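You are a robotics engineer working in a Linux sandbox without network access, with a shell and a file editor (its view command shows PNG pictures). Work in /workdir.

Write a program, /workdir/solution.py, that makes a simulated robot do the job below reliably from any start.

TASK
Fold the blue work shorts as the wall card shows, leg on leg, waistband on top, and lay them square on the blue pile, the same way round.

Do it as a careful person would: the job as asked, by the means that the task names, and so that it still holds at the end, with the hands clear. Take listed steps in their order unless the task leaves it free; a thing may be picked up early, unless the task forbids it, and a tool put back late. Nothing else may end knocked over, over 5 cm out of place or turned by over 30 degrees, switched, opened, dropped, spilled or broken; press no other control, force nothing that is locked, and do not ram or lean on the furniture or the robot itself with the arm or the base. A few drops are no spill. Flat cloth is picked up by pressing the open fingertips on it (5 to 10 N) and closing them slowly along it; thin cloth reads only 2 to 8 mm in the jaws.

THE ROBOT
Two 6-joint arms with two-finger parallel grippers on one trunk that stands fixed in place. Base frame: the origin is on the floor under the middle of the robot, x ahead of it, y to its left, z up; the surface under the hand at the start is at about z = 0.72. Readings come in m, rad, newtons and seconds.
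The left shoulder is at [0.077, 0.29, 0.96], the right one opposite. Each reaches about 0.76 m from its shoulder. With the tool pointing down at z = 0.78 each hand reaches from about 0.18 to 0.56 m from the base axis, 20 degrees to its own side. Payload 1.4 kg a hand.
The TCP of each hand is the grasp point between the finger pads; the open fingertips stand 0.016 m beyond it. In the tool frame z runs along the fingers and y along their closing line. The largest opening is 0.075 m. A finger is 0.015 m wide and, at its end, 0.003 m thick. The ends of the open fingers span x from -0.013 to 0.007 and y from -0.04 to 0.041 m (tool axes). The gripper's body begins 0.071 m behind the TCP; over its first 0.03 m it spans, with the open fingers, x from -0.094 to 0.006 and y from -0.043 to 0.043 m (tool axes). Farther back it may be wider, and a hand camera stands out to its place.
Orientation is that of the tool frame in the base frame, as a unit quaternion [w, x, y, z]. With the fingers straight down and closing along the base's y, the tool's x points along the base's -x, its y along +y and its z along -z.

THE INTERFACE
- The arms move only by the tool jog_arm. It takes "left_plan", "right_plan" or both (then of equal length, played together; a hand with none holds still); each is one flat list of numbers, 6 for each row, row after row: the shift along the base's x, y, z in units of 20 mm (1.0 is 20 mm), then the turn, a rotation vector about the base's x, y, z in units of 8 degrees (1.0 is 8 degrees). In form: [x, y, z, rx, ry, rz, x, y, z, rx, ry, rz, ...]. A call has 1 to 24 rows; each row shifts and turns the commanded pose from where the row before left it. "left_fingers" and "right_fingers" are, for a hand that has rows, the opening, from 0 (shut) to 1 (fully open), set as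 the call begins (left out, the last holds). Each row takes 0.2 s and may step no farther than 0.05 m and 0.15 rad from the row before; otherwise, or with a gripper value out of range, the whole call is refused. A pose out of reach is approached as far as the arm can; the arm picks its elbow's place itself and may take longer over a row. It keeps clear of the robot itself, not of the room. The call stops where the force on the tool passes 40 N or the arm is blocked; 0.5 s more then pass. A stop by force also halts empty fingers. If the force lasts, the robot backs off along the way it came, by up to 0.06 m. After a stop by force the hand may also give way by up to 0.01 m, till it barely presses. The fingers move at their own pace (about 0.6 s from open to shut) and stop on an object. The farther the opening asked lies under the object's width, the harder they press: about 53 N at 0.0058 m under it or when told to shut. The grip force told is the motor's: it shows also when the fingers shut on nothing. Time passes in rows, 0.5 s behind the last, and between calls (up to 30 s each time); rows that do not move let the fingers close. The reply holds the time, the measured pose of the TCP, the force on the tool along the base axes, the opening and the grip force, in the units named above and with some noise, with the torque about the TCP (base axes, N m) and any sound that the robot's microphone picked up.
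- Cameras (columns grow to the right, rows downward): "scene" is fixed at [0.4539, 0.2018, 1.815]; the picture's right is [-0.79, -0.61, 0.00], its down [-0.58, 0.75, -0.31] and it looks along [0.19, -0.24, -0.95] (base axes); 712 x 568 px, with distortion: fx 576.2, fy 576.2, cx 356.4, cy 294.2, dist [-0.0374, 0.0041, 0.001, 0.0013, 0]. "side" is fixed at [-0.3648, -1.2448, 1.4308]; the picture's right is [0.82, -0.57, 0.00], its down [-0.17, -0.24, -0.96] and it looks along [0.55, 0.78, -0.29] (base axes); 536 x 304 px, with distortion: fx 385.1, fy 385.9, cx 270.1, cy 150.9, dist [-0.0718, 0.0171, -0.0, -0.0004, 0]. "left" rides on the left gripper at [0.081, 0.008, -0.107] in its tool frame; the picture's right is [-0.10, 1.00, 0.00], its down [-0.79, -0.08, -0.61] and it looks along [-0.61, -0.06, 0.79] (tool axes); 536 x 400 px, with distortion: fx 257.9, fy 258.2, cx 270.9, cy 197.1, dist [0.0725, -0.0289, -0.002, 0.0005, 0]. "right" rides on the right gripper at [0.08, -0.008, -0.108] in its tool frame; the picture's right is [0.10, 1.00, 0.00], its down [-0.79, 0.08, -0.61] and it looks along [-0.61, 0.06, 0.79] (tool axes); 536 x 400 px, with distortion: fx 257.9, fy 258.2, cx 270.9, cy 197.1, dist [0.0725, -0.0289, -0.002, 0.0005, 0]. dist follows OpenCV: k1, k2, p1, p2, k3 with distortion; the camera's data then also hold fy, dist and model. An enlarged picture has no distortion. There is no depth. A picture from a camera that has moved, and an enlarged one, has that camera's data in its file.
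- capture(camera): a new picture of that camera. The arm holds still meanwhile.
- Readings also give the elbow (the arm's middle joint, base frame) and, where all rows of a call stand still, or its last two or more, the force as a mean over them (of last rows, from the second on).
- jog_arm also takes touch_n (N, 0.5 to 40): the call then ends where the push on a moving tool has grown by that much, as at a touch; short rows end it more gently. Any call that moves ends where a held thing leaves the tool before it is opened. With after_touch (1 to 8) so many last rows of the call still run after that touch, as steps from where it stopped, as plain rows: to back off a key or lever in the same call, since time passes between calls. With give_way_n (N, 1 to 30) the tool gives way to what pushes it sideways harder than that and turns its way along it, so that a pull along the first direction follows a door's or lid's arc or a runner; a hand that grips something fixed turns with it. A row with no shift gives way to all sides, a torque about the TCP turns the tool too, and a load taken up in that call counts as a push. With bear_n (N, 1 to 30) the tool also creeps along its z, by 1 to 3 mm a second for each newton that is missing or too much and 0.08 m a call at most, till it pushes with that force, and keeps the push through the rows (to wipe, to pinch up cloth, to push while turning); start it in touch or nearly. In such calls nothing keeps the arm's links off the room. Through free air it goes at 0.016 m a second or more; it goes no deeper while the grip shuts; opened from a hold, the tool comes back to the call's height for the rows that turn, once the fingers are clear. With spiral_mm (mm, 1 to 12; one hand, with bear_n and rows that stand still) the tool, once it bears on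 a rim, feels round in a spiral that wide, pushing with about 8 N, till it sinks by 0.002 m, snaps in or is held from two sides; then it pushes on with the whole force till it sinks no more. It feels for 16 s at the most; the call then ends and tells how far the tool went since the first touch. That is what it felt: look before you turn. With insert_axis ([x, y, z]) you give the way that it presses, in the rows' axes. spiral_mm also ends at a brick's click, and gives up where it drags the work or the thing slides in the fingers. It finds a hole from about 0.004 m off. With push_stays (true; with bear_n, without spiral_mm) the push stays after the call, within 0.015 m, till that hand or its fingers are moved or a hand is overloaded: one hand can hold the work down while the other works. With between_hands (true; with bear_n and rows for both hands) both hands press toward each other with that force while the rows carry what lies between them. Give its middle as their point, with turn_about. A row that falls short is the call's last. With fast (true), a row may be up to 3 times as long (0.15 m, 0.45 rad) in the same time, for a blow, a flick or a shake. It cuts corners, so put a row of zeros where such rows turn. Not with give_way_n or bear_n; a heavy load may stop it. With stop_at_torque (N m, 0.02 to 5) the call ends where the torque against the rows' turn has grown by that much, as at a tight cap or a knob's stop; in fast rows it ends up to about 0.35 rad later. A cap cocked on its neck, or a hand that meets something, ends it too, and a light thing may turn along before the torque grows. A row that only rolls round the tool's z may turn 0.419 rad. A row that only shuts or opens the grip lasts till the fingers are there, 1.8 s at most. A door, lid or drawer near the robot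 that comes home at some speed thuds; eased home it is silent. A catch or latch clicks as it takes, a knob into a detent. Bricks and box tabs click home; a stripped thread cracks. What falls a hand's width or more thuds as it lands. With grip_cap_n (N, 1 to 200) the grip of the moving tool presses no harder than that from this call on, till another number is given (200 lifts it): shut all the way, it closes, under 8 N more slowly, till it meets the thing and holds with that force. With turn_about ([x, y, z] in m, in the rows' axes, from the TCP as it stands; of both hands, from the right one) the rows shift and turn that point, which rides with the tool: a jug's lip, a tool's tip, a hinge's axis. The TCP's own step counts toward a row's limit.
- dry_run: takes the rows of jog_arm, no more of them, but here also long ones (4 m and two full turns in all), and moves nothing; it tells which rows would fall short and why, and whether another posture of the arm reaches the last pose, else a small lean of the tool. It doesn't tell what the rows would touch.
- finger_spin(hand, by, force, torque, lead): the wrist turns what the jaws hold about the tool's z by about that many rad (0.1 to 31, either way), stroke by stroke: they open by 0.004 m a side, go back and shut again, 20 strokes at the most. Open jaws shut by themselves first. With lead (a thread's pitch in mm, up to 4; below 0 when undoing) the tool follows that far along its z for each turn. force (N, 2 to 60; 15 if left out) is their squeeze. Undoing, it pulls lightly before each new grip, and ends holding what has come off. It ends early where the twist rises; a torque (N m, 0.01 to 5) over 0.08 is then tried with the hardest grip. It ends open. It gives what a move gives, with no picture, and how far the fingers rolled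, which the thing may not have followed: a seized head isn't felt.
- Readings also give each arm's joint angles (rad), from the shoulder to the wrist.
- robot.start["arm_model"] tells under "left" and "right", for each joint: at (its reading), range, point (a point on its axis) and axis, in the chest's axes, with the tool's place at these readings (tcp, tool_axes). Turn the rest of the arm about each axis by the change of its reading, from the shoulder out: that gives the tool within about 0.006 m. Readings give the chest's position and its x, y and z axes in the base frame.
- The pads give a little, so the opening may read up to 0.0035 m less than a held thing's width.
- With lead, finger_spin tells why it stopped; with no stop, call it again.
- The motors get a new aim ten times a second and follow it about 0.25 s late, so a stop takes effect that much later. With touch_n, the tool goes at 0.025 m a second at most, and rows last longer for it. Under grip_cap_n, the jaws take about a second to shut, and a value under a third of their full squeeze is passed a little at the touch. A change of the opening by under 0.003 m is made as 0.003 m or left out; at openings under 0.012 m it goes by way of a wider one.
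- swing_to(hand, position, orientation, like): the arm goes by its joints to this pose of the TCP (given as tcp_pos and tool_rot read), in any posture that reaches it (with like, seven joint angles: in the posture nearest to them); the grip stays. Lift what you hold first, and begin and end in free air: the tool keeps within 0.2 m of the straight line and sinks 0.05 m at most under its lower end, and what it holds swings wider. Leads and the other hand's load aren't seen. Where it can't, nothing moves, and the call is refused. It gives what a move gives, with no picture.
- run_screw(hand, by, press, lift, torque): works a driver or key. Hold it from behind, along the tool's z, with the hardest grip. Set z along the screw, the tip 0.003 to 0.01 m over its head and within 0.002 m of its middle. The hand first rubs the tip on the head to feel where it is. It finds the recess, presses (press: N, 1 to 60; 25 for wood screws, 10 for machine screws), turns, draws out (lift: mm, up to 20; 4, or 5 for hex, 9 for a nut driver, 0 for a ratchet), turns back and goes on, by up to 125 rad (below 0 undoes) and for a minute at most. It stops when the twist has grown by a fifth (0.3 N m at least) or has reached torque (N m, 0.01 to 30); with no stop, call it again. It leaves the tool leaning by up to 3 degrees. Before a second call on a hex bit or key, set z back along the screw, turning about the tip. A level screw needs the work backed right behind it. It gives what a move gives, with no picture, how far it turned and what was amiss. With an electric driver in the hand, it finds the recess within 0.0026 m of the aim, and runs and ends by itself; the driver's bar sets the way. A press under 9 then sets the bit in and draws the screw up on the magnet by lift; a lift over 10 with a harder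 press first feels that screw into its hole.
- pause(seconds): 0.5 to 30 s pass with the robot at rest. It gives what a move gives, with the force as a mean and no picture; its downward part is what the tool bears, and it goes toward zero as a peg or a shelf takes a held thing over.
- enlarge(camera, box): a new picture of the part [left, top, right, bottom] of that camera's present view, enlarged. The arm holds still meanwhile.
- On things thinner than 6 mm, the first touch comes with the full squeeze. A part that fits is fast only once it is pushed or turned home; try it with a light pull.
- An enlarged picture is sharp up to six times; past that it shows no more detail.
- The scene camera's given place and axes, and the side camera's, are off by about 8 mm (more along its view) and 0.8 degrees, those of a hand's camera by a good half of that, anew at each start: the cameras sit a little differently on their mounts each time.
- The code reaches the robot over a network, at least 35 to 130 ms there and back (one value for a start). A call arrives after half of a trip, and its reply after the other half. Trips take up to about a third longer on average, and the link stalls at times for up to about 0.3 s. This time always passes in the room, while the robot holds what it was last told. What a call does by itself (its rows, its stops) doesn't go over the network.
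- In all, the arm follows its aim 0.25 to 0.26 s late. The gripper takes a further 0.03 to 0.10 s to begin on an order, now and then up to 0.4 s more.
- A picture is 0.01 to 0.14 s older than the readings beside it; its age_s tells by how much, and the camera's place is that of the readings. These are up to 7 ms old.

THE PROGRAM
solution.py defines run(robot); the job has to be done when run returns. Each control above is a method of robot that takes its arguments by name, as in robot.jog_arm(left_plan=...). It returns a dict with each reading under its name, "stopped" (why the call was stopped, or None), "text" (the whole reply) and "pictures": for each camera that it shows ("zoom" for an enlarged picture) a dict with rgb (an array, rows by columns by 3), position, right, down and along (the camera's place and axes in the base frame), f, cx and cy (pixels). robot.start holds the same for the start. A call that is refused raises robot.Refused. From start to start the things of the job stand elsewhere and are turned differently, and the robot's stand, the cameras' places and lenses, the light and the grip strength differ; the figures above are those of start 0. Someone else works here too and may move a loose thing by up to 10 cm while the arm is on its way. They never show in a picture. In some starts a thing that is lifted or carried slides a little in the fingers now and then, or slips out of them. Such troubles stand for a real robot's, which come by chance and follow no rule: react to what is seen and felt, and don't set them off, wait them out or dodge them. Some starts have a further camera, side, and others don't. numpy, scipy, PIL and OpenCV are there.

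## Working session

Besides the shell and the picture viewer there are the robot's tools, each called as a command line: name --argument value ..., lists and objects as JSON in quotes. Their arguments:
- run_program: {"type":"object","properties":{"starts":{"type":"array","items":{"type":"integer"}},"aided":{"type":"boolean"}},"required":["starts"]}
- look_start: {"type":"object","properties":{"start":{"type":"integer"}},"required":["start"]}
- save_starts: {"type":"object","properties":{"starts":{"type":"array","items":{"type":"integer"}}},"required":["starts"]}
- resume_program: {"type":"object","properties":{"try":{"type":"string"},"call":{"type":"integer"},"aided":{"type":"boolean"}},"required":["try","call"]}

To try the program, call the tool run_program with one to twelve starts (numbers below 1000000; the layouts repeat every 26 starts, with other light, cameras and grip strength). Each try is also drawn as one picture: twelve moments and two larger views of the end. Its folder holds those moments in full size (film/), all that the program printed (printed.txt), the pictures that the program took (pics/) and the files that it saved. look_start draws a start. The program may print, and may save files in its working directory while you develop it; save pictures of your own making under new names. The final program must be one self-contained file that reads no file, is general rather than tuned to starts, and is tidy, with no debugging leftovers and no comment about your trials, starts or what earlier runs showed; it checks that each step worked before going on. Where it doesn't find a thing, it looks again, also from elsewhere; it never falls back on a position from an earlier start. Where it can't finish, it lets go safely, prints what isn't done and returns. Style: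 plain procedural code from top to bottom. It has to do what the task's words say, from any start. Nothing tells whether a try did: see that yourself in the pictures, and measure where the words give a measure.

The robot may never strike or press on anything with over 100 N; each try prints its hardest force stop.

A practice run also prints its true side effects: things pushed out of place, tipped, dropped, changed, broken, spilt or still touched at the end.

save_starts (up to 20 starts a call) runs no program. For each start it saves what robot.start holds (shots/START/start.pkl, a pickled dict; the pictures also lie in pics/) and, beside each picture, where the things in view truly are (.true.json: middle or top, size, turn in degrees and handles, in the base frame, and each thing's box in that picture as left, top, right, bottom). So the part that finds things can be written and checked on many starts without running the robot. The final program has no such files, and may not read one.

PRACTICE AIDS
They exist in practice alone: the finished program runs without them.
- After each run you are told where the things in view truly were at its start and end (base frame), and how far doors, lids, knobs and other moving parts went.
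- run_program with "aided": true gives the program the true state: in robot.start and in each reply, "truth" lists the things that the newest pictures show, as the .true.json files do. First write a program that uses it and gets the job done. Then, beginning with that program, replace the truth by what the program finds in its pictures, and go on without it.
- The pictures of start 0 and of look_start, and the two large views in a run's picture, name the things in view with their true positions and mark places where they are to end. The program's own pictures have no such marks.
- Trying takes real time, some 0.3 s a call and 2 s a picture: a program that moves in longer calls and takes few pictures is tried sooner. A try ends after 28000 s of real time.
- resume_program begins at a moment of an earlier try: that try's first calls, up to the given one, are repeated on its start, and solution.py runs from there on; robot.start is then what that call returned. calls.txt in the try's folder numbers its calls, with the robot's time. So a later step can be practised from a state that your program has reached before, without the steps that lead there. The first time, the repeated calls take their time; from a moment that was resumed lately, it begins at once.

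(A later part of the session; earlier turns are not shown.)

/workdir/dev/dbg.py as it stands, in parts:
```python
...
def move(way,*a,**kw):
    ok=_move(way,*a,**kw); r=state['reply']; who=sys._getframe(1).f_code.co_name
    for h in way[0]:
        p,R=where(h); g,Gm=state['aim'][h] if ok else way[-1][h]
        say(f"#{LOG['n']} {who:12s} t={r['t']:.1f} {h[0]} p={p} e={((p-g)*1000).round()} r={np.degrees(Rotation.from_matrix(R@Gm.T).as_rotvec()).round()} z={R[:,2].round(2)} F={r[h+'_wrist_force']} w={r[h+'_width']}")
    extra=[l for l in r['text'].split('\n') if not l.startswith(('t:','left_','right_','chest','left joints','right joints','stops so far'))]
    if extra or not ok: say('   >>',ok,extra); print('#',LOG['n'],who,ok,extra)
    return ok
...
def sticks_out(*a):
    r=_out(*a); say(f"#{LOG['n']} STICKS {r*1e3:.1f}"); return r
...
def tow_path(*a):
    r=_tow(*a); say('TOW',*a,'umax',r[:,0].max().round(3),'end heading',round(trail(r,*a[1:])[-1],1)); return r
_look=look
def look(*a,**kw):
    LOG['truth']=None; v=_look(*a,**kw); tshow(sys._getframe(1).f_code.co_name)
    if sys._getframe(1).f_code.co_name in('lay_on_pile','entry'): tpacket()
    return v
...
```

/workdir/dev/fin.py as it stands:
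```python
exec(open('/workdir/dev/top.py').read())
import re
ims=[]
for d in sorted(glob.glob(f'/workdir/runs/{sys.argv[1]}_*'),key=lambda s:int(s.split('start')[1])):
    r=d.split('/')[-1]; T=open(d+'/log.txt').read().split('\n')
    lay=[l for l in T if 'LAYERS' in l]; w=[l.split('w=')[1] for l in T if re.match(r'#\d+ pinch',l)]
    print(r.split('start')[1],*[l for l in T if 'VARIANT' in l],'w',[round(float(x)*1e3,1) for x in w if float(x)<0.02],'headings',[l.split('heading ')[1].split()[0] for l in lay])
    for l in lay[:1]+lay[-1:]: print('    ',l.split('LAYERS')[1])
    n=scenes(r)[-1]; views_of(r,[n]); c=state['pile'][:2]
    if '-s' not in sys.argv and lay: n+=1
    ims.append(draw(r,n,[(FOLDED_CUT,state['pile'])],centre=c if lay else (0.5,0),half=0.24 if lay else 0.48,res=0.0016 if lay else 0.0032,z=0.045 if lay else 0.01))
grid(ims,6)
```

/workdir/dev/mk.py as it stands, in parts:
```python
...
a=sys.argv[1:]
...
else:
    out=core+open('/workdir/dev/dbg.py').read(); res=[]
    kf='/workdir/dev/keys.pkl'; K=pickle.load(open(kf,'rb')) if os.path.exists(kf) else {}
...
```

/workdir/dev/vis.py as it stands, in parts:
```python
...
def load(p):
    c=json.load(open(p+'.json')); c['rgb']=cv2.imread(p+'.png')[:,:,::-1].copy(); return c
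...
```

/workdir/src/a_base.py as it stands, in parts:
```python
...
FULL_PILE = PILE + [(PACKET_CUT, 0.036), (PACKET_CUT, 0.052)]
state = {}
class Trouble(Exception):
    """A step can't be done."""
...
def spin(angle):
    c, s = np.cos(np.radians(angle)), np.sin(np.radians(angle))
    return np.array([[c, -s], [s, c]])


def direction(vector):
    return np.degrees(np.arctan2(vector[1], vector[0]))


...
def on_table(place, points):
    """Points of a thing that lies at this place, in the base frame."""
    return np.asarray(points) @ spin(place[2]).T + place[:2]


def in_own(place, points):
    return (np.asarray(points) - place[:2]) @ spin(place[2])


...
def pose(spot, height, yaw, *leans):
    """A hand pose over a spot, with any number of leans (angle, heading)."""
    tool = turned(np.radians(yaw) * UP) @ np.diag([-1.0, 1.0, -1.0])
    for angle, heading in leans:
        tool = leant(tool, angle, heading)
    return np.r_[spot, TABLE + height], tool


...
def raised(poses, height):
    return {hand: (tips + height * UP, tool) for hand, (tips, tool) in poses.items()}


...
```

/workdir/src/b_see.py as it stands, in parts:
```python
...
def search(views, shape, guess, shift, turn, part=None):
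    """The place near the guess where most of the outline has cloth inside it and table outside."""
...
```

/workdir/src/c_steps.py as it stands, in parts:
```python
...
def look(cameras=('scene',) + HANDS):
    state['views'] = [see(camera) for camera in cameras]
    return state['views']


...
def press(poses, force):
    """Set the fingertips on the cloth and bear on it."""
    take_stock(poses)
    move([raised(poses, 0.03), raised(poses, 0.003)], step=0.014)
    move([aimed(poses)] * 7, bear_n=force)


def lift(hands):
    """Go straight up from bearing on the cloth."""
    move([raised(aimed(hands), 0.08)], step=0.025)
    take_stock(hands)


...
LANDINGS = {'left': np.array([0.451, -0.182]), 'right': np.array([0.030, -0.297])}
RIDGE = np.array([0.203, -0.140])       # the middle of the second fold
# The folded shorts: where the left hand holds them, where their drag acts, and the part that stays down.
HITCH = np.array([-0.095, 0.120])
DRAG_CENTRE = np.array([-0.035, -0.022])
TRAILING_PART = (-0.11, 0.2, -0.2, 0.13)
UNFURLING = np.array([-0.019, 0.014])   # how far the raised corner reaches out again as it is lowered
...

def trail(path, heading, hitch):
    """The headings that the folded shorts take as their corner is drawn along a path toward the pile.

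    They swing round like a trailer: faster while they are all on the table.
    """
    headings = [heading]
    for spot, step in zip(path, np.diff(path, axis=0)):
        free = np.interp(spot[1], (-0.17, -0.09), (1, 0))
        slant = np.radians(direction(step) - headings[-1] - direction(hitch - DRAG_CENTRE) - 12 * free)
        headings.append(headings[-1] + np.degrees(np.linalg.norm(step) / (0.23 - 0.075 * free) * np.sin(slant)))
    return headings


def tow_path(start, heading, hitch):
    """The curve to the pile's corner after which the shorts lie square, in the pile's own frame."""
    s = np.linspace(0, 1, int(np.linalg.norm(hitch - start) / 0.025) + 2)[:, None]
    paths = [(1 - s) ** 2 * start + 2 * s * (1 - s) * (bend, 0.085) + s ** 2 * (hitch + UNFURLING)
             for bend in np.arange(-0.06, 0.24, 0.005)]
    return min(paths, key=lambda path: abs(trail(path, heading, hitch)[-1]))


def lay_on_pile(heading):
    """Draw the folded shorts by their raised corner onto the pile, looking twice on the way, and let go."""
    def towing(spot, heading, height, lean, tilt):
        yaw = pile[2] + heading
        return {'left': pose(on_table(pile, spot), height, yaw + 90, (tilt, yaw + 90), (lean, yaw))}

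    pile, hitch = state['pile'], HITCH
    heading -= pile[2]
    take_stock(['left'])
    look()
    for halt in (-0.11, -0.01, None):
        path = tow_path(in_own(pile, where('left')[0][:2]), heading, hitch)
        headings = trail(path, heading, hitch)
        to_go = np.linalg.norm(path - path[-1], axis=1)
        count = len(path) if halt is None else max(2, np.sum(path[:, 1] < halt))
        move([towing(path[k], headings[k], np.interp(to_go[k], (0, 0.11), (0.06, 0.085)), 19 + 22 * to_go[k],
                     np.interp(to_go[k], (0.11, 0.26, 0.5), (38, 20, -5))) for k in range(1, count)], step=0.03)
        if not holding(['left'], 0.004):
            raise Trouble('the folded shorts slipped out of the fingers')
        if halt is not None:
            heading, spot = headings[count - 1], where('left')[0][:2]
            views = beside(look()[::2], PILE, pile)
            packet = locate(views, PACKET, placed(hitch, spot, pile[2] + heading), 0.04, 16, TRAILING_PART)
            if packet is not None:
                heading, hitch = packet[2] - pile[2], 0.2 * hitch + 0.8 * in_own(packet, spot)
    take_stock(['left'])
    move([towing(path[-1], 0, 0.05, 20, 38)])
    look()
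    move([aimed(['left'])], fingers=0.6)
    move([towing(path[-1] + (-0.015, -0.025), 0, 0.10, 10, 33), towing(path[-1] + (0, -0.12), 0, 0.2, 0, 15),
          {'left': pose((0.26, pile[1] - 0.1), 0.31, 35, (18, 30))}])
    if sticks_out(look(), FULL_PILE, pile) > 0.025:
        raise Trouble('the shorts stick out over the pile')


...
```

```bash
cd /workdir && cat > dev/k11.py <<'EOF'
"final placing in the true pile frame"
exec(open('/workdir/dev/off.py').read())
import re
rows=[]
for R in sys.argv[1:]:
  for d in sorted(glob.glob(f'/workdir/runs/{R}_*'),key=lambda s:int(s.split('start')[1])):
    L=pickle.load(open(d+'/log.pkl','rb')); T=open(d+'/log.txt').read().split('\n'); TP=L.get('pile')
    tr={p['n']:t for p in L['pics'] for t in p['truth'] or [] if 'own_corners' in t}
    t=tr[max(tr)]
    if t['lies_open']>0.4: print(d,'not folded'); continue
    o=in_own(TP,np.array(t['own_corners']+[t['neck']]+t['corners'])[:,:2])*1e3; B,B1,A1,A,N=o[:5]; K=o[5:]
    nl=K[np.argmin(K[:,0]-K[:,1])]; nr=K[np.argmin(K[:,0]+K[:,1])]
    hs=[direction(N-(A+A1)/2)-90,direction(N-nl),direction(nl-nr)-90]; h=np.mean(hs[:2])
    lo,hi=o.min(0),o.max(0); q=o@spin(h); size=q.max(0)-q.min(0); mid=spin(h)@((q.max(0)+q.min(0))/2)
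    tow=[l for l in T if l.startswith('TOW')]; own=np.array(re.findall(r'\[(.*?)\]',tow[-1])[1].split(),float)*1e3 if tow else np.zeros(2)
    print(f"{d.split('/')[-1]:12s} headings {np.round(hs,1)} edges {(np.r_[lo,hi]-[-139,-158.5,139,158.5]).round()} size {(size-(278,317)).round()} mid {mid.round()} centre {(in_own(TP,t['centre'][:2])*1e3).round()} nl {nl.round()} nr {nr.round()} own {own.round()} top {t['top_z']}")
    rows.append([*hs,*(size-(278,317)),*mid])
r=np.array(rows); print(r.mean(0).round(1),r.std(0).round(1))
EOF
python dev/k11.py 037 | sed 's/\. / /g; s/\.\]/]/g'
```

```text
037_start1   headings [2  2.1 1 ] edges [-3 -1  5  5] size [6 2] mid [ 1 -1] centre [-18  24] nl [-142  153] nr [-137 -123] own [-93 118] top 0.782
037_start3   headings [0  0.3 1 ] edges [3 6 2 1] size [-1 -5] mid [3 4] centre [-13  29] nl [-136  159] nr [-132 -114] own [-97 116] top 0.783
037_start4   headings [ 2.2  3.5 -0.7] edges [11  3 15 21] size [ 9 12] mid [10  8] centre [-3 39] nl [-124  159] nr [-128 -118] own [-88 117] top 0.787
037_start5   headings [ 3.5  1.9 -0.2] edges [ 1  5 12 17] size [15  9] mid [3 8] centre [-19  32] nl [-137  165] nr [-138 -117] own [-97 119] top 0.778
037_start6   headings [4.3 4.3 2.2] edges [-2 12  9 18] size [ 7 -2] mid [3 9] centre [-17  31] nl [-141  156] nr [-131 -110] own [-96 118] top 0.783
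037_start7   headings [-2.3 -2.7 -2 ] edges [ 7 -7  9  5] size [-3  4] mid [ 8 -3] centre [-8 22] nl [-122  163] nr [-132 -116] own [-86 115] top 0.781
037_start10  headings [-1.2 -0.3 -0.5] edges [  1 -15   3 -18] size [ 0 -3] mid [  1 -16] centre [-14  11] nl [-136  140] nr [-138 -133] own [-89 104] top 0.782
037_start11  headings [2.6 1.4 1 ] edges [ 9  2  9 -2] size [-1 -5] mid [ 8 -2] centre [-8 20] nl [-130  150] nr [-126 -126] own [-86 106] top 0.782
037_start13  headings [ -7.4  -7.8 -11.5] edges [-29 -18   7   1] size [ 2 -3] mid [-12 -13] centre [-21  12] nl [-111  159] nr [-168 -118] own [-86 122] top 0.779
037_start14  headings [-0.2 -1.7 -6.8] edges [-23  -7   7   4] size [29  9] mid [-7 -3] centre [-18  25] nl [-129  162] nr [-162 -116] own [-87 121] top 0.78
037_start17  headings [7  5.8 1.6] edges [-3 -3 22 25] size [29 15] mid [6 2] centre [-14  30] nl [-142  152] nr [-134 -124] own [-99 115] top 0.782
037_start19  headings [-2.2 -3.9 -2.3] edges [ 8 14  6  9] size [-10 -15] mid [ 6 11] centre [-11  28] nl [-120  167] nr [-131 -104] own [-94 117] top 0.785
[ 0.7  0.2 -1.4  6.9  1.6  2.6  0.4] [ 3.6  3.7  3.8 11.6  8.2  6.2  8.2]
```

```bash
cd /workdir && cat dev/mktows.py; cat dev/tow.py | head -60
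```

```text
exec(open('/workdir/dev/towdata.py').read())
D=[d for d in towset(sys.argv[1:]) if d['run'] not in ['029_start%d'%k for k in (1,3,4,5,7,19)]]
for d in D:
    for s in d['S']:
        for v in s['V']: del v['rgb']
pickle.dump(D,open('/workdir/out/tows.pkl','wb'))
exec(open('/workdir/dev/top.py').read())
ims=[]
for r in sys.argv[1:]:
    print(r); print(''.join(l[:150].split(' A,B')[0].rstrip()+'\n' for l in open(f'/workdir/runs/{r}/log.txt') if 'PRED' in l or 'PACKET' in l),end='')
    for n in scenes(r)[-5:]:
        views_of(r,[n]); ims.append(draw(r,n,[(FOLDED_CUT,state['pile'])],centre=state['pile'][:2]+(0.06,-0.1),half=0.3,res=0.0017,z=0.03))
grid(ims,5)
```

```bash
cd /workdir && cat dev/towdata.py; cat > dev/k12.py <<'EOF'
"refit the trailer"
exec(open('/workdir/dev/off.py').read())
import re
arr=lambda s:np.array(s.split(),float)
legs=[]
for R in sys.argv[1:]:
  for d in sorted(glob.glob(f'/workdir/runs/{R}_*'),key=lambda s:int(s.split('start')[1])):
    L=pickle.load(open(d+'/log.pkl','rb')); T=open(d+'/log.txt').read().split('\n'); TP=L['pile']
    tr={p['n']:t for p in L['pics'] for t in p['truth'] or [] if 'own_corners' in t}
    lay=[(int(l[1:].split()[0]),arr(re.search(r'hitch \[(.*?)\]',l)[1])/1e3,float(l.split('heading ')[1].split()[0])) for l in T if 'LAYERS' in l]
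    tow=[(arr(m[1]),float(m[2]),arr(m[3])) for l in T if (m:=re.match(r'TOW \[(.*?)\] (\S+) \[(.*?)\]',l))]
    for k,(s,h,own) in enumerate(tow):
        path=tow_path(s,h,own); halt=(-0.11,-0.01,None)[k]; path=path[:len(path) if halt is None else max(2,np.sum(path[:,1]<halt))]
        path=path+np.linspace(0,1,len(path))[:,None]**0.5*(lay[k+1][1]-path[-1])
        t=tr[max(n for n in tr if n<=lay[k][0])]; c=in_own(TP,t['centre'][:2])
        legs.append(dict(run=d.split('/')[-1],k=k,path=path,h0=lay[k][2],h1=lay[k+1][2],own=own,est=h,arm=(s-c)@spin(lay[k][2])))
def sim(x,g,h0=None):
    h=g['h0'] if h0 is None else h0
    for spot,step in zip(g['path'],np.diff(g['path'],axis=0)):
        free=np.interp(spot[1],(-0.17,-0.09),(1,0)); late=np.interp(spot[1],(-0.05,0.13),(0,1))
        h+=np.degrees(np.linalg.norm(step)/(x[0]+x[1]*free+x[4]*late)*np.sin(np.radians(direction(step)-h-x[2]-x[3]*free-x[5]*late)))
    return h
x0=np.array([0.23,-0.075,direction(HITCH-DRAG_CENTRE),12,0,0])
show=lambda x:[print(k,np.round([sim(x,g)-g['h1'] for g in legs if g['k']==k],1)) for k in range(3)]
print(x0); show(x0)
for w in (1e3,1):
    f=least_squares(lambda x:np.r_[[sim(x,g)-g['h1'] for g in legs],x[4]*20*w,x[5]*0.1*w],x0,loss='soft_l1',f_scale=2); print(f.x); show(f.x)
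print([(g['arm']*1e3).round() for g in legs if g['k']==2])
EOF
python dev/k12.py 037
```

```text
exec(open('/workdir/dev/top.py').read())
import re,os
def tplace(c,own):
    c=np.array(c)[:,:2]; own=np.array(own); a=c-c.mean(0); b=own-own.mean(0)
    th=np.degrees(np.arctan2((b[:,0]*a[:,1]-b[:,1]*a[:,0]).sum(),(a*b).sum())); return placed(own.mean(0),c.mean(0),th)
PK=np.array([(0.135,0.152),(0.131,-0.040),(0.061,-0.137)])
def towset(pats):
    D=[]
    for pat in pats:
      for d in sorted(glob.glob(f'/workdir/runs/{pat}_*'),key=lambda s:int(s.split('start')[1])):
        r=d.split('/')[-1]; T=open(d+'/log.txt').read().split('\n'); ns=[int(l[1:].split()[0]) for l in T if 'LAYERS' in l]
        if len(ns)<5: continue
        S=[]
        for n in ns:
            V=views_of(r,[n-2,n-1,n]); st,last,_=LOG['states'][n]; state['reply']=last; P=state['pile']; TP=LOG['pile']
            t=[t for p in LOG['pics'] if 0<=n-p['n']<=2 for t in p['truth'] or [] if 'own_corners' in t][-1]
            c=in_own(TP,np.array(t['own_corners'])[:,:2]); neck=in_own(TP,t['neck'][:2]); allp=np.vstack([c,neck,in_own(TP,np.array(t['corners'])[:,:2])])
            S.append(dict(n=n,V=V,hand=np.r_[in_own(P,where('left')[0][:2]),where('left')[0][2]-TABLE],rel=tplace(np.array([neck,c[2],c[1]]),PK),pts=allp,top=t['top_z'],c=c))
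        e=S[-1]; own=in_own(e['rel'],e['pts']); box=np.r_[own.min(0),own.max(0)]
        D.append(dict(run=r,S=S,P=P,st={k:state[k] for k in ('model','chest','errors','pile')},box=box,edges=np.r_[e['pts'].min(0),e['pts'].max(0)]-[-.139,-.1585,.139,.1585]))
    return D
[  0.23   -0.075 112.906  12.      0.      0.   ]
0 [-0.1  0.2 -3.5  0.5  0.6  0.1  0.2 -2.5  0.7 -1.9  3.5  1.6]
1 [-2.2 -0.7 -3.8 -1.8 -0.8 -0.4 -0.4 -2.8  0.2 -1.  -0.3 -0.2]
2 [-2.3 -3.3 -4.9 -1.9 -2.  -1.5 -1.9 -3.9  2.5 -0.4 -1.8 -3.2]
[  0.219  -0.064 111.115  13.9     0.      0.   ]
0 [-0.1  0.2 -3.5  0.5  0.7  0.1  0.2 -2.5  0.6 -2.   3.6  1.6]
1 [-1.4 -0.1 -2.9 -1.1 -0.1  0.3  0.3 -2.1  1.  -0.2  0.5  0.5]
2 [ 0.4 -0.9 -2.7  0.5  0.7  0.6  0.1 -1.5  4.4  1.3  0.8 -0.8]
[  0.158   0.011 113.886  11.85    0.069   1.131]
0 [ 0.1  0.3 -3.2  0.6  0.8 -0.1 -0.1 -2.3  0.3 -2.4  3.5  1.7]
1 [-0.5 -0.5 -1.4 -0.3  0.3  0.8  0.6 -2.4  1.6  0.5  0.6  0. ]
2 [ 0.7 -0.5 -3.   0.4  0.6 -0.6 -0.2 -1.6  2.9  0.1  0.9 -0.2]
[array([-81., 111.]), array([-80., 105.]), array([-81.,  98.]), array([-80.,  98.]), array([-82., 103.]), array([-80., 100.]), array([-80., 105.]), array([-75., 109.]), array([-81., 109.]), array([-75.,  98.]), array([-85.,  98.]), array([-81., 103.])]
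```

```bash
cd /workdir && cp -r src /tmp/src_037 && python - <<'EOF'
p='src/c_steps.py'; s=open(p).read()
def rep(a,b):
    global s
    assert s.count(a)==1,(s.count(a),a); s=s.replace(a,b)
rep("RIDGE = np.array([0.203, -0.140])","RIDGE = np.array([0.210, -0.140])")
rep("""# The folded shorts: where the left hand holds them, where their drag acts, and the part that stays down.
HITCH = np.array([-0.095, 0.120])
DRAG_CENTRE = np.array([-0.035, -0.022])
""","""# The folded shorts: where the left hand holds them, and the part that stays down.
HITCH = np.array([-0.090, 0.116])
""")
rep("""def trail(path, heading, hitch):
    \"\"\"The headings that the folded shorts take as their corner is drawn along a path toward the pile.

    They swing round like a trailer: faster while they are all on the table.
    \"\"\"""","""def trail(path, heading):
    \"\"\"The headings that the folded shorts take as their corner is drawn along a path toward the pile.

    They swing in behind the hand like a trailer, a shorter one while they are all on the table.
    \"\"\"""")
rep("""        slant = np.radians(direction(step) - headings[-1] - direction(hitch - DRAG_CENTRE) - 12 * free)
        headings.append(headings[-1] + np.degrees(np.linalg.norm(step) / (0.23 - 0.075 * free) * np.sin(slant)))""",
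"""        drawbar, length = headings[-1] + 111 + 14 * free, 0.219 - 0.064 * free
        headings.append(headings[-1] + np.degrees(np.linalg.norm(step) / length * np.sin(np.radians(direction(step) - drawbar))))""")
rep("abs(trail(path, heading, hitch)[-1])","abs(trail(path, heading)[-1])")
rep("headings = trail(path, heading, hitch)","headings = trail(path, heading)")
rep("0.2 * hitch + 0.8 * in_own(packet, spot)","0.6 * HITCH + 0.4 * in_own(packet, spot)")
rep("""    move([towing(path[-1] + (-0.015, -0.025), 0, 0.10, 10, 33), towing(path[-1] + (0, -0.12), 0, 0.2, 0, 15),
          {'left': pose((0.26, pile[1] - 0.1), 0.31, 35, (18, 30))}])
    if sticks_out(look(), FULL_PILE, pile) > 0.025:
        raise Trouble('the shorts stick out over the pile')
""","""    move([towing(path[-1] + (-0.015, -0.025), 0, 0.10, 10, 33)])


def pat_flat():
    \"\"\"Press the roll of the fold down, take the hand clear and look at the pile.\"\"\"
    pile = state['pile']
    for v in (0.105, 0.055, 0.005, -0.045, -0.095):
        pat = {'left': pose(on_table(pile, (-0.1, v)), 0.04, pile[2] + 90, (12, pile[2] + 90), (5, pile[2] + 180))}
        move([raised(pat, 0.065)], fingers=0)
        press(pat, 16)
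        lift(pat)
    move([{'left': pose((0.26, pile[1] - 0.1), 0.31, 35, (18, 30))}], fingers=1)
    if sticks_out(look(), FULL_PILE, pile) > 0.025:
        raise Trouble('the shorts stick out over the pile')
""")
rep("""        lay_on_pile(heading)
""","""        lay_on_pile(heading)
        pat_flat()
""")
open(p,'w').write(s)
p='dev/dbg.py'; s=open(p).read()
rep("round(trail(r,*a[1:])[-1],1)","round(trail(r,a[1])[-1],1)")
rep("in('lay_on_pile','entry')","in('lay_on_pile','entry','pat_flat')")
open(p,'w').write(s)
EOF
python dev/mk.py dev
```

```text
(no output)
```

run_program --starts '[0,2,8,9,12,15,16,18,13,14,17,4]' --aided true

```text
start 0: the program ran to its end; ended at 226 s after 186 calls; force stops 0; side effects: none; picture: runs/046_start0/film.png
truly, at the start (base frame, m): blue work shorts middle [0.415, -0.03, 0.723], its own corners (two of the hem, then the upper outer ends) [[0.185, 0.293, 0.727], [0.169, -0.341, 0.727], [0.651, -0.234, 0.727], [0.661, 0.158, 0.731]], the middle of its top edge [0.657, -0.036, 0.722], 100% lying open
truly, at the end (base frame, m): blue work shorts middle [0.382, 0.556, 0.761], its own corners (two of the hem, then the upper outer ends) [[0.449, 0.387, 0.753], [0.465, 0.381, 0.766], [0.527, 0.488, 0.758], [0.529, 0.511, 0.771]], the middle of its top edge [0.529, 0.684, 0.756], 31% lying open; folded blue work shorts middle [0.408, 0.53, 0.744], turned -83.0 degrees; folded blue work shorts middle [0.39, 0.53, 0.728], turned -86.0 degrees
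truly, parts that move: door lever turns from 0 (shut) to 40 (open) degrees: -0 at the start, -0 to -0 on the way, -0 at the end
The shorts lie folded on the pile.

start 2: the program ran to its end; ended at 240 s after 186 calls; force stops 0; side effects: none; picture: runs/046_start2/film.png
truly, at the start (base frame, m): blue work shorts middle [0.459, -0.123, 0.723], its own corners (two of the hem, then the upper outer ends) [[0.221, 0.194, 0.726], [0.222, -0.441, 0.726], [0.701, -0.321, 0.727], [0.7, 0.072, 0.731]], the middle of its top edge [0.701, -0.123, 0.722], 100% lying open
truly, at the end (base frame, m): blue work shorts middle [0.396, 0.468, 0.761], its own corners (two of the hem, then the upper outer ends) [[0.449, 0.274, 0.751], [0.463, 0.282, 0.762], [0.542, 0.425, 0.754], [0.55, 0.424, 0.77]], the middle of its top edge [0.537, 0.612, 0.767], 31% lying open; folded blue work shorts middle [0.42, 0.443, 0.744], turned -89.0 degrees; folded blue work shorts middle [0.4, 0.44, 0.728], turned -91.0 degrees; door lever middle [-0.011, 0.666, 1.021], turned to -0.0 degrees (shut 0.0, open 40.0)
truly, parts that move: door lever turns from 0 (shut) to 40 (open) degrees: -0 at the start, -0 to -0 on the way, -0 at the end
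The shorts lie folded on the pile.

start 8: the program ran to its end; ended at 233 s after 186 calls; force stops 0; side effects: none; picture: runs/046_start8/film.png
truly, at the start (base frame, m): blue work shorts middle [0.447, -0.024, 0.723], its own corners (two of the hem, then the upper outer ends) [[0.211, 0.294, 0.726], [0.208, -0.34, 0.726], [0.688, -0.223, 0.727], [0.689, 0.169, 0.731]], the middle of its top edge [0.689, -0.025, 0.722], 100% lying open
truly, at the end (base frame, m): blue work shorts middle [0.397, 0.508, 0.761], its own corners (two of the hem, then the upper outer ends) [[0.444, 0.328, 0.747], [0.477, 0.338, 0.761], [0.547, 0.447, 0.756], [0.536, 0.451, 0.772]], the middle of its top edge [0.55, 0.637, 0.765], 31% lying open; folded blue work shorts middle [0.419, 0.497, 0.744], turned -86.0 degrees; folded blue work shorts middle [0.4, 0.496, 0.728], turned -89.0 degrees
truly, parts that move: door lever turns from 0 (shut) to 40 (open) degrees: -0 at the start, -0 to -0 on the way, -0 at the end
The shorts lie folded on the pile.

start 9: the program ran to its end; ended at 238 s after 186 calls; force stops 0; side effects: none; picture: runs/046_start9/film.png
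truly, at the start (base frame, m): blue work shorts middle [0.496, 0.024, 0.723], its own corners (two of the hem, then the upper outer ends) [[0.252, 0.336, 0.726], [0.264, -0.298, 0.726], [0.741, -0.17, 0.727], [0.733, 0.223, 0.731]], the middle of its top edge [0.738, 0.028, 0.722], 100% lying open
truly, at the end (base frame, m): blue work shorts middle [0.372, 0.611, 0.761], its own corners (two of the hem, then the upper outer ends) [[0.418, 0.42, 0.738], [0.434, 0.427, 0.756], [0.516, 0.558, 0.754], [0.523, 0.556, 0.765]], the middle of its top edge [0.522, 0.747, 0.767], 32% lying open; folded blue work shorts middle [0.388, 0.592, 0.744], turned -88.0 degrees; folded blue work shorts middle [0.369, 0.589, 0.728], turned -91.0 degrees; door lever middle [-0.011, 0.816, 1.021], turned to -0.0 degrees (shut 0.0, open 40.0)
truly, parts that move: door lever turns from 0 (shut) to 40 (open) degrees: -0 at the start, -0 to -0 on the way, -0 at the end
# 163 pat_flat True ['the left forearm leant on something, up to 8 N']
# 164 press False ['the left forearm leant on something, up to 12 N', 'stopped in row 2 (left hand): the arm was blocked; the commanded pose is now the measured one']
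# 165 press True ['the left forearm leant on something, up to 21 N']
# 166 lift False ['the left forearm leant on something, up to 21 N', 'stopped in row 4 (left hand): the arm was blocked; the commanded pose is now the measured one']
The shorts lie folded on the pile.

start 12: the program ran to its end; ended at 232 s after 186 calls; force stops 0; side effects: none; picture: runs/046_start12/film.png
truly, at the start (base frame, m): blue work shorts middle [0.421, -0.055, 0.723], its own corners (two of the hem, then the upper outer ends) [[0.183, 0.262, 0.726], [0.183, -0.372, 0.726], [0.662, -0.254, 0.727], [0.662, 0.139, 0.731]], the middle of its top edge [0.663, -0.055, 0.722], 100% lying open; folded blue work shorts middle [0.412, 0.443, 0.744], turned -100.0 degrees; folded blue work shorts middle [0.397, 0.454, 0.728], turned -103.0 degrees
truly, at the end (base frame, m): blue work shorts middle [0.393, 0.469, 0.761], its own corners (two of the hem, then the upper outer ends) [[0.392, 0.286, 0.75], [0.436, 0.279, 0.756], [0.522, 0.366, 0.757], [0.526, 0.389, 0.771]], the middle of its top edge [0.568, 0.558, 0.755], 32% lying open; folded blue work shorts middle [0.412, 0.443, 0.744], turned -100.0 degrees; folded blue work shorts middle [0.397, 0.454, 0.728], turned -103.0 degrees
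truly, parts that move: door lever turns from 0 (shut) to 40 (open) degrees: -0 at the start, -0 to -0 on the way, -0 at the end
The shorts lie folded on the pile.

start 15: the program ran to its end; ended at 238 s after 186 calls; force stops 0; side effects: none; picture: runs/046_start15/film.png
truly, at the start (base frame, m): blue work shorts middle [0.507, -0.14, 0.723], its own corners (two of the hem, then the upper outer ends) [[0.258, 0.168, 0.726], [0.28, -0.465, 0.726], [0.755, -0.33, 0.727], [0.741, 0.062, 0.731]], the middle of its top edge [0.749, -0.132, 0.722], 100% lying open; folded blue work shorts middle [0.392, 0.414, 0.744], turned -89.0 degrees; folded blue work shorts middle [0.372, 0.411, 0.728], turned -92.0 degrees
truly, at the end (base frame, m): blue work shorts middle [0.369, 0.427, 0.76], its own corners (two of the hem, then the upper outer ends) [[0.399, 0.24, 0.731], [0.429, 0.243, 0.748], [0.51, 0.361, 0.756], [0.513, 0.371, 0.77]], the middle of its top edge [0.523, 0.555, 0.76], 32% lying open; folded blue work shorts middle [0.392, 0.414, 0.744], turned -89.0 degrees; folded blue work shorts middle [0.372, 0.411, 0.728], turned -92.0 degrees; door lever middle [-0.011, 0.666, 1.021], turned to -0.0 degrees (shut 0.0, open 40.0)
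truly, parts that move: door lever turns from 0 (shut) to 40 (open) degrees: -0 at the start, -0 to -0 on the way, -0 at the end
The shorts lie folded on the pile.

start 16: the program ran to its end; ended at 229 s after 186 calls; force stops 0; side effects: none; picture: runs/046_start16/film.png
truly, at the start (base frame, m): blue work shorts middle [0.455, 0.017, 0.723], its own corners (two of the hem, then the upper outer ends) [[0.207, 0.326, 0.727], [0.228, -0.308, 0.726], [0.703, -0.173, 0.727], [0.69, 0.219, 0.731]], the middle of its top edge [0.697, 0.025, 0.722], 100% lying open; folded blue work shorts middle [0.36, 0.553, 0.744], turned -87.0 degrees; folded blue work shorts middle [0.341, 0.552, 0.728], turned -90.0 degrees
truly, at the end (base frame, m): blue work shorts middle [0.34, 0.565, 0.761], its own corners (two of the hem, then the upper outer ends) [[0.389, 0.377, 0.741], [0.41, 0.392, 0.764], [0.491, 0.512, 0.753], [0.481, 0.501, 0.762]], the middle of its top edge [0.489, 0.694, 0.77], 32% lying open; folded blue work shorts middle [0.36, 0.554, 0.744], turned -87.0 degrees; folded blue work shorts middle [0.341, 0.552, 0.728], turned -90.0 degrees
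truly, parts that move: door lever turns from 0 (shut) to 40 (open) degrees: -0 at the start, -0 to -0 on the way, -0 at the end
The shorts lie folded on the pile.

start 18: the program ran to its end; ended at 241 s after 195 calls; force stops 0; side effects: none; picture: runs/046_start18/film.png
truly, at the start (base frame, m): blue work shorts middle [0.441, -0.081, 0.723], its own corners (two of the hem, then the upper outer ends) [[0.192, 0.227, 0.727], [0.214, -0.406, 0.727], [0.689, -0.271, 0.727], [0.675, 0.121, 0.731]], the middle of its top edge [0.683, -0.073, 0.722], 100% lying open
truly, at the end (base frame, m): blue work shorts middle [0.346, 0.49, 0.76], its own corners (two of the hem, then the upper outer ends) [[0.369, 0.291, 0.744], [0.385, 0.3, 0.756], [0.483, 0.423, 0.754], [0.482, 0.411, 0.765]], the middle of its top edge [0.51, 0.598, 0.772], 32% lying open; folded blue work shorts middle [0.366, 0.474, 0.744], turned -95.0 degrees; folded blue work shorts middle [0.346, 0.48, 0.728], turned -97.0 degrees
truly, parts that move: door lever turns from 0 (shut) to 40 (open) degrees: -0 at the start, -0 to -0 on the way, -0 at the end
The shorts lie folded on the pile.

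start 13: the program ran to its end; ended at 243 s after 186 calls; force stops 0; side effects: none; picture: runs/046_start13/film.png
truly, at the start (base frame, m): blue work shorts middle [0.462, -0.086, 0.723], its own corners (two of the hem, then the upper outer ends) [[0.215, 0.224, 0.726], [0.234, -0.41, 0.726], [0.709, -0.277, 0.727], [0.697, 0.115, 0.731]], the middle of its top edge [0.704, -0.079, 0.722], 100% lying open
truly, at the end (base frame, m): blue work shorts middle [0.311, 0.493, 0.761], its own corners (two of the hem, then the upper outer ends) [[0.343, 0.321, 0.74], [0.401, 0.322, 0.758], [0.457, 0.43, 0.757], [0.458, 0.449, 0.77]], the middle of its top edge [0.454, 0.626, 0.756], 32% lying open; folded blue work shorts middle [0.33, 0.48, 0.744], turned -86.0 degrees; folded blue work shorts middle [0.311, 0.478, 0.728], turned -89.0 degrees
truly, parts that move: door lever turns from 0 (shut) to 40 (open) degrees: -0 at the start, -0 to -0 on the way, -0 at the end
The shorts lie folded on the pile.

start 14: the program ran to its end; ended at 244 s after 186 calls; force stops 0; side effects: none; picture: runs/046_start14/film.png
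truly, at the start (base frame, m): blue work shorts middle [0.455, -0.021, 0.723], its own corners (two of the hem, then the upper outer ends) [[0.215, 0.294, 0.726], [0.22, -0.34, 0.726], [0.698, -0.217, 0.727], [0.694, 0.175, 0.731]], the middle of its top edge [0.697, -0.019, 0.722], 100% lying open
truly, at the end (base frame, m): blue work shorts middle [0.338, 0.522, 0.76], its own corners (two of the hem, then the upper outer ends) [[0.367, 0.329, 0.747], [0.393, 0.333, 0.758], [0.497, 0.469, 0.755], [0.491, 0.474, 0.768]], the middle of its top edge [0.49, 0.662, 0.763], 32% lying open; folded blue work shorts middle [0.362, 0.5, 0.744], turned -90.0 degrees; folded blue work shorts middle [0.342, 0.498, 0.728], turned -93.0 degrees
truly, parts that move: door lever turns from 0 (shut) to 40 (open) degrees: -0 at the start, -0 to -0 on the way, -0 at the end
The shorts lie folded on the pile.

start 17: the program ran to its end; ended at 226 s after 186 calls; force stops 0; side effects: none; picture: runs/046_start17/film.png
truly, at the start (base frame, m): blue work shorts middle [0.471, -0.055, 0.723], its own corners (two of the hem, then the upper outer ends) [[0.233, 0.262, 0.726], [0.233, -0.372, 0.726], [0.712, -0.254, 0.727], [0.712, 0.139, 0.731]], the middle of its top edge [0.713, -0.055, 0.722], 100% lying open; folded blue work shorts middle [0.441, 0.457, 0.744], turned -91.0 degrees
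truly, at the end (base frame, m): blue work shorts middle [0.425, 0.476, 0.761], its own corners (two of the hem, then the upper outer ends) [[0.455, 0.282, 0.742], [0.471, 0.287, 0.749], [0.576, 0.422, 0.755], [0.572, 0.418, 0.766]], the middle of its top edge [0.578, 0.609, 0.766], 32% lying open; folded blue work shorts middle [0.441, 0.457, 0.744], turned -91.0 degrees; folded blue work shorts middle [0.421, 0.457, 0.728], turned -93.0 degrees; door lever middle [-0.011, 0.716, 1.021], turned to -0.0 degrees (shut 0.0, open 40.0)
truly, parts that move: door lever turns from 0 (shut) to 40 (open) degrees: -0 at the start, -0 to -0 on the way, -0 at the end
The shorts lie folded on the pile.

start 4: the program ran to its end; ended at 242 s after 186 calls; force stops 0; side effects: none; picture: runs/046_start4/film.png
truly, at the start (base frame, m): blue work shorts middle [0.503, 0.071, 0.723], its own corners (two of the hem, then the upper outer ends) [[0.268, 0.39, 0.727], [0.262, -0.244, 0.726], [0.743, -0.13, 0.727], [0.746, 0.263, 0.731]], the middle of its top edge [0.745, 0.069, 0.722], 100% lying open; folded blue work shorts middle [0.471, 0.628, 0.744], turned -86.0 degrees; folded blue work shorts middle [0.452, 0.627, 0.728], turned -89.0 degrees
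truly, at the end (base frame, m): blue work shorts middle [0.453, 0.647, 0.761], its own corners (two of the hem, then the upper outer ends) [[0.504, 0.461, 0.747], [0.54, 0.474, 0.753], [0.603, 0.594, 0.755], [0.599, 0.599, 0.769]], the middle of its top edge [0.595, 0.787, 0.762], 32% lying open; folded blue work shorts middle [0.471, 0.628, 0.744], turned -86.0 degrees; folded blue work shorts middle [0.452, 0.627, 0.728], turned -89.0 degrees; door lever middle [-0.011, 0.866, 1.021], turned to -0.0 degrees (shut 0.0, open 40.0)
truly, parts that move: door lever turns from 0 (shut) to 40 (open) degrees: -0 at the start, -0 to -0 on the way, -0 at the end
The shorts lie folded on the pile.
```

```bash
cd /workdir; R=$(ls runs | tail -1 | cut -c1-3); python dev/k11.py $R | sed 's/\. / /g; s/\.\]/]/g'; python dev/k10.py $R | cut -c1-80,170-260 | sed 's/\. / /g; s/\.\]/]/g'; python dev/fin.py $R | grep -v "^    "
```

```text
046_start0   headings [-7.3 -7.9 -5.3] edges [-9  4  0 16] size [-12  -8] mid [-11   7] centre [-23  29] nl [-123  174] nr [-148  -94] own [-87 119] top 0.783
046_start2   headings [ 1.7  1.5 -2.4] edges [ -1 -11  -9   8] size [-5 17] mid [-7 -3] centre [-24  25] nl [-128  160] nr [-140 -121] own [-90 118] top 0.781
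046_start4   headings [-2.2 -2.4 -5.4] edges [ -6 -10  -4   2] size [-7  7] mid [-5 -6] centre [-17  20] nl [-118  161] nr [-145 -118] own [-86 121] top 0.782
046_start8   headings [-6.6 -5.5 -6.9] edges [-15 -12   1  -3] size [-8 -4] mid [ -6 -11] centre [-21  13] nl [-120  156] nr [-154 -120] own [-91 118] top 0.781
046_start9   headings [-2.8 -0.7 -4.1] edges [  2 -14   0  -5] size [-10   9] mid [ 0 -9] centre [-15  20] nl [-118  153] nr [-137 -118] own [-91 119] top 0.782
046_start12  headings [-3.7 -5.7 -6.8] edges [-17   0  -5   8] size [-5 -5] mid [-11   0] centre [-23  22] nl [-124  166] nr [-156 -105] own [-86 112] top 0.789
046_start13  headings [-2.9 -4.9 -7.8] edges [-13  -4  -3  -0] size [-7 -8] mid [-8 -4] centre [-18  14] nl [-113  158] nr [-152 -123] own [-84 114] top 0.78
046_start14  headings [ 1.2  0.9 -5.3] edges [-20 -12  -4   4] size [18 14] mid [-13  -6] centre [-24  22] nl [-133  158] nr [-159 -122] own [-86 121] top 0.779
046_start15  headings [-4.5 -5.1 -7.6] edges [-17 -16  -5   3] size [-9  7] mid [-12 -10] centre [-23  13] nl [-119  161] nr [-156 -115] own [-81 124] top 0.783
046_start16  headings [-3.9 -3.7 -4.8] edges [ -9 -20  -2  -9] size [-7  3] mid [ -5 -16] centre [-19  12] nl [-124  150] nr [-148 -129] own [-87 121] top 0.781
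046_start17  headings [-0.2 -1  -6 ] edges [ -9 -16  -3   0] size [ 5 15] mid [-5 -8] centre [-16  19] nl [-119  159] nr [-148 -119] own [-84 117] top 0.782
046_start18  headings [-3.6 -5  -9.4] edges [-19 -24  -6  -1] size [-4 14] mid [-13 -14] centre [-21  14] nl [-113  158] nr [-158 -116] own [-84 121] top 0.784
[-2.9 -3.3 -6  -4.4  5.1 -8  -6.6] [2.6 2.8 1.8 7.7 9  4  6.1]
046_start0   est [1 2] -0.3 press [214 -37] [ 212 -240] shut [226 -41] [08] B [ 400 -278] A [ 5 24] line 1.1 206 | 1.4 198
046_start2   est [0 1] -0.6 press [216 -39] [ 209 -243] shut [226 -44] [39] B [ 382 -320] A [10 -2] line -3.3 208 | -3.3 202
046_start4   est [2 3] -0.4 press [214 -33] [ 210 -239] shut [235 -39] [312] B [ 375 -305] A [-3  3] line 0.6 205 | -0.2 193
046_start8   est [-1  3] -0.3 press [211 -35] [ 210 -238] shut [222 -40] -303] B [ 376 -297] A [-10   3] line 1.8 201 | 0.0 188
046_start9   est [-1 -2] -0.4 press [215 -42] [ 210 -244] shut [230 -49]-327] B [ 351 -296] A [11 -3] line -1.5 205 | 0.4 176
046_start12  est [2 1] -0.5 press [215 -36] [ 212 -240] shut [222 -41] [307] B [ 360 -270] A [-1 22] line 1.2 206 | 4.0 175
046_start13  est [5 1]  0.4 press [217 -36] [ 214 -241] shut [230 -40] [306] B [ 361 -298] A [ 3 16] line 1.2 213 | -1.1 190
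046_start14  est [-0 -1] -0.2 press [213 -38] [ 210 -241] shut [229 -45] -326] B [ 343 -310] A [-5  1] line -1.4 187 | -0.5 176
046_start15  est [ 1 -0] -0.3 press [216 -39] [ 211 -242] shut [229 -42]-320] B [ 385 -308] A [4 8] line -0.7 209 | -1.1 199
046_start16  est [ 2 -1] -0.5 press [216 -40] [ 214 -240] shut [229 -45]-310] B [ 379 -301] A [-12 -15] line 0.8 196 | 1.6 187
046_start17  est [-2  0] -1.0 press [214 -39] [ 207 -243] shut [228 -45]-333] B [ 364 -313] A [-4 -7] line -2.6 198 | -2.8 190
046_start18  est [ 2 -1] -0.8 press [217 -37] [ 208 -243] shut [228 -41]-331] B [ 390 -328] A [  3 -15] line -2.2 210 | -2.7 207
[ 215   210.6  227.9  218.1    8     9.2   -0.4  203.7   -0.3  190.1  -11.5 -3
 [ 1.7  2   3.3  2   0.8  1.4  1.7  6.8  2  10.1  0.9 15.5 11.8]
press du [np.float64(-0.86), np.float64(-0.74), np.float64(-0.75), np.float64(-0
shut du [np.float64(-0.48), np.float64(-0.58), np.float64(-0.59), np.float64(-0.
dw [np.float64(-0.73), np.float64(-0.54), np.float64(-0.55), np.float64(-0.72)]
wl [np.float64(-0.74), np.float64(-0.73), np.float64(-0.73), np.float64(-0.73)]
wr [np.float64(0.44), np.float64(0.22), np.float64(0.24), np.float64(0.45)]
heading [np.float64(-0.13), np.float64(-0.17), np.float64(-0.24), np.float64(-0.
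0 w [3.0, 2.2, 7.0, 8.4] headings ['-22.1', '-46.3', '-42.3', '-4.5', '-4.7']
2 w [3.9, 2.2, 9.1, 7.8] headings ['-20.8', '-36.9', '-31.0', '1.8', '1.6']
4 w [2.9, 2.4, 7.9, 11.9] headings ['-16.0', '-47.4', '-37.2', '0.6', '0.6']
8 w [2.9, 2.2, 6.4, 9.0] headings ['-20.2', '-37.8', '-33.0', '-2.8', '-3.2']
9 w [3.2, 2.2, 8.3, 8.6] headings ['-20.8', '-37.6', '-33.6', '-2.1', '-2.3']
12 w [2.9, 2.2, 7.0, 10.3] headings ['-14.5', '-25.1', '-23.9', '-0.7', '-1.1']
13 w [3.1, 2.8, 8.4, 11.5] headings ['-16.3', '-23.8', '-20.2', '0.6', '0.2']
14 w [2.8, 2.2, 7.6, 10.1] headings ['-22.6', '-25.9', '-21.1', '-0.5', '-0.8']
15 w [2.9, 2.2, 9.0, 9.0] headings ['-17.3', '-32.9', '-27.0', '-2.6', '-3.0']
16 w [2.7, 2.3, 7.6, 7.6] headings ['-20.3', '-28.9', '-25.9', '-2.3', '-2.5']
17 w [2.9, 2.2, 8.3, 8.0] headings ['-20.7', '-37.0', '-31.1', '-1.2', '-1.7']
18 w [3.8, 0.0, 4.1, 2.2, 9.1, 8.6] headings ['-16.3', '-18.1', '-14.5', '-2.1', '-2.5']
```

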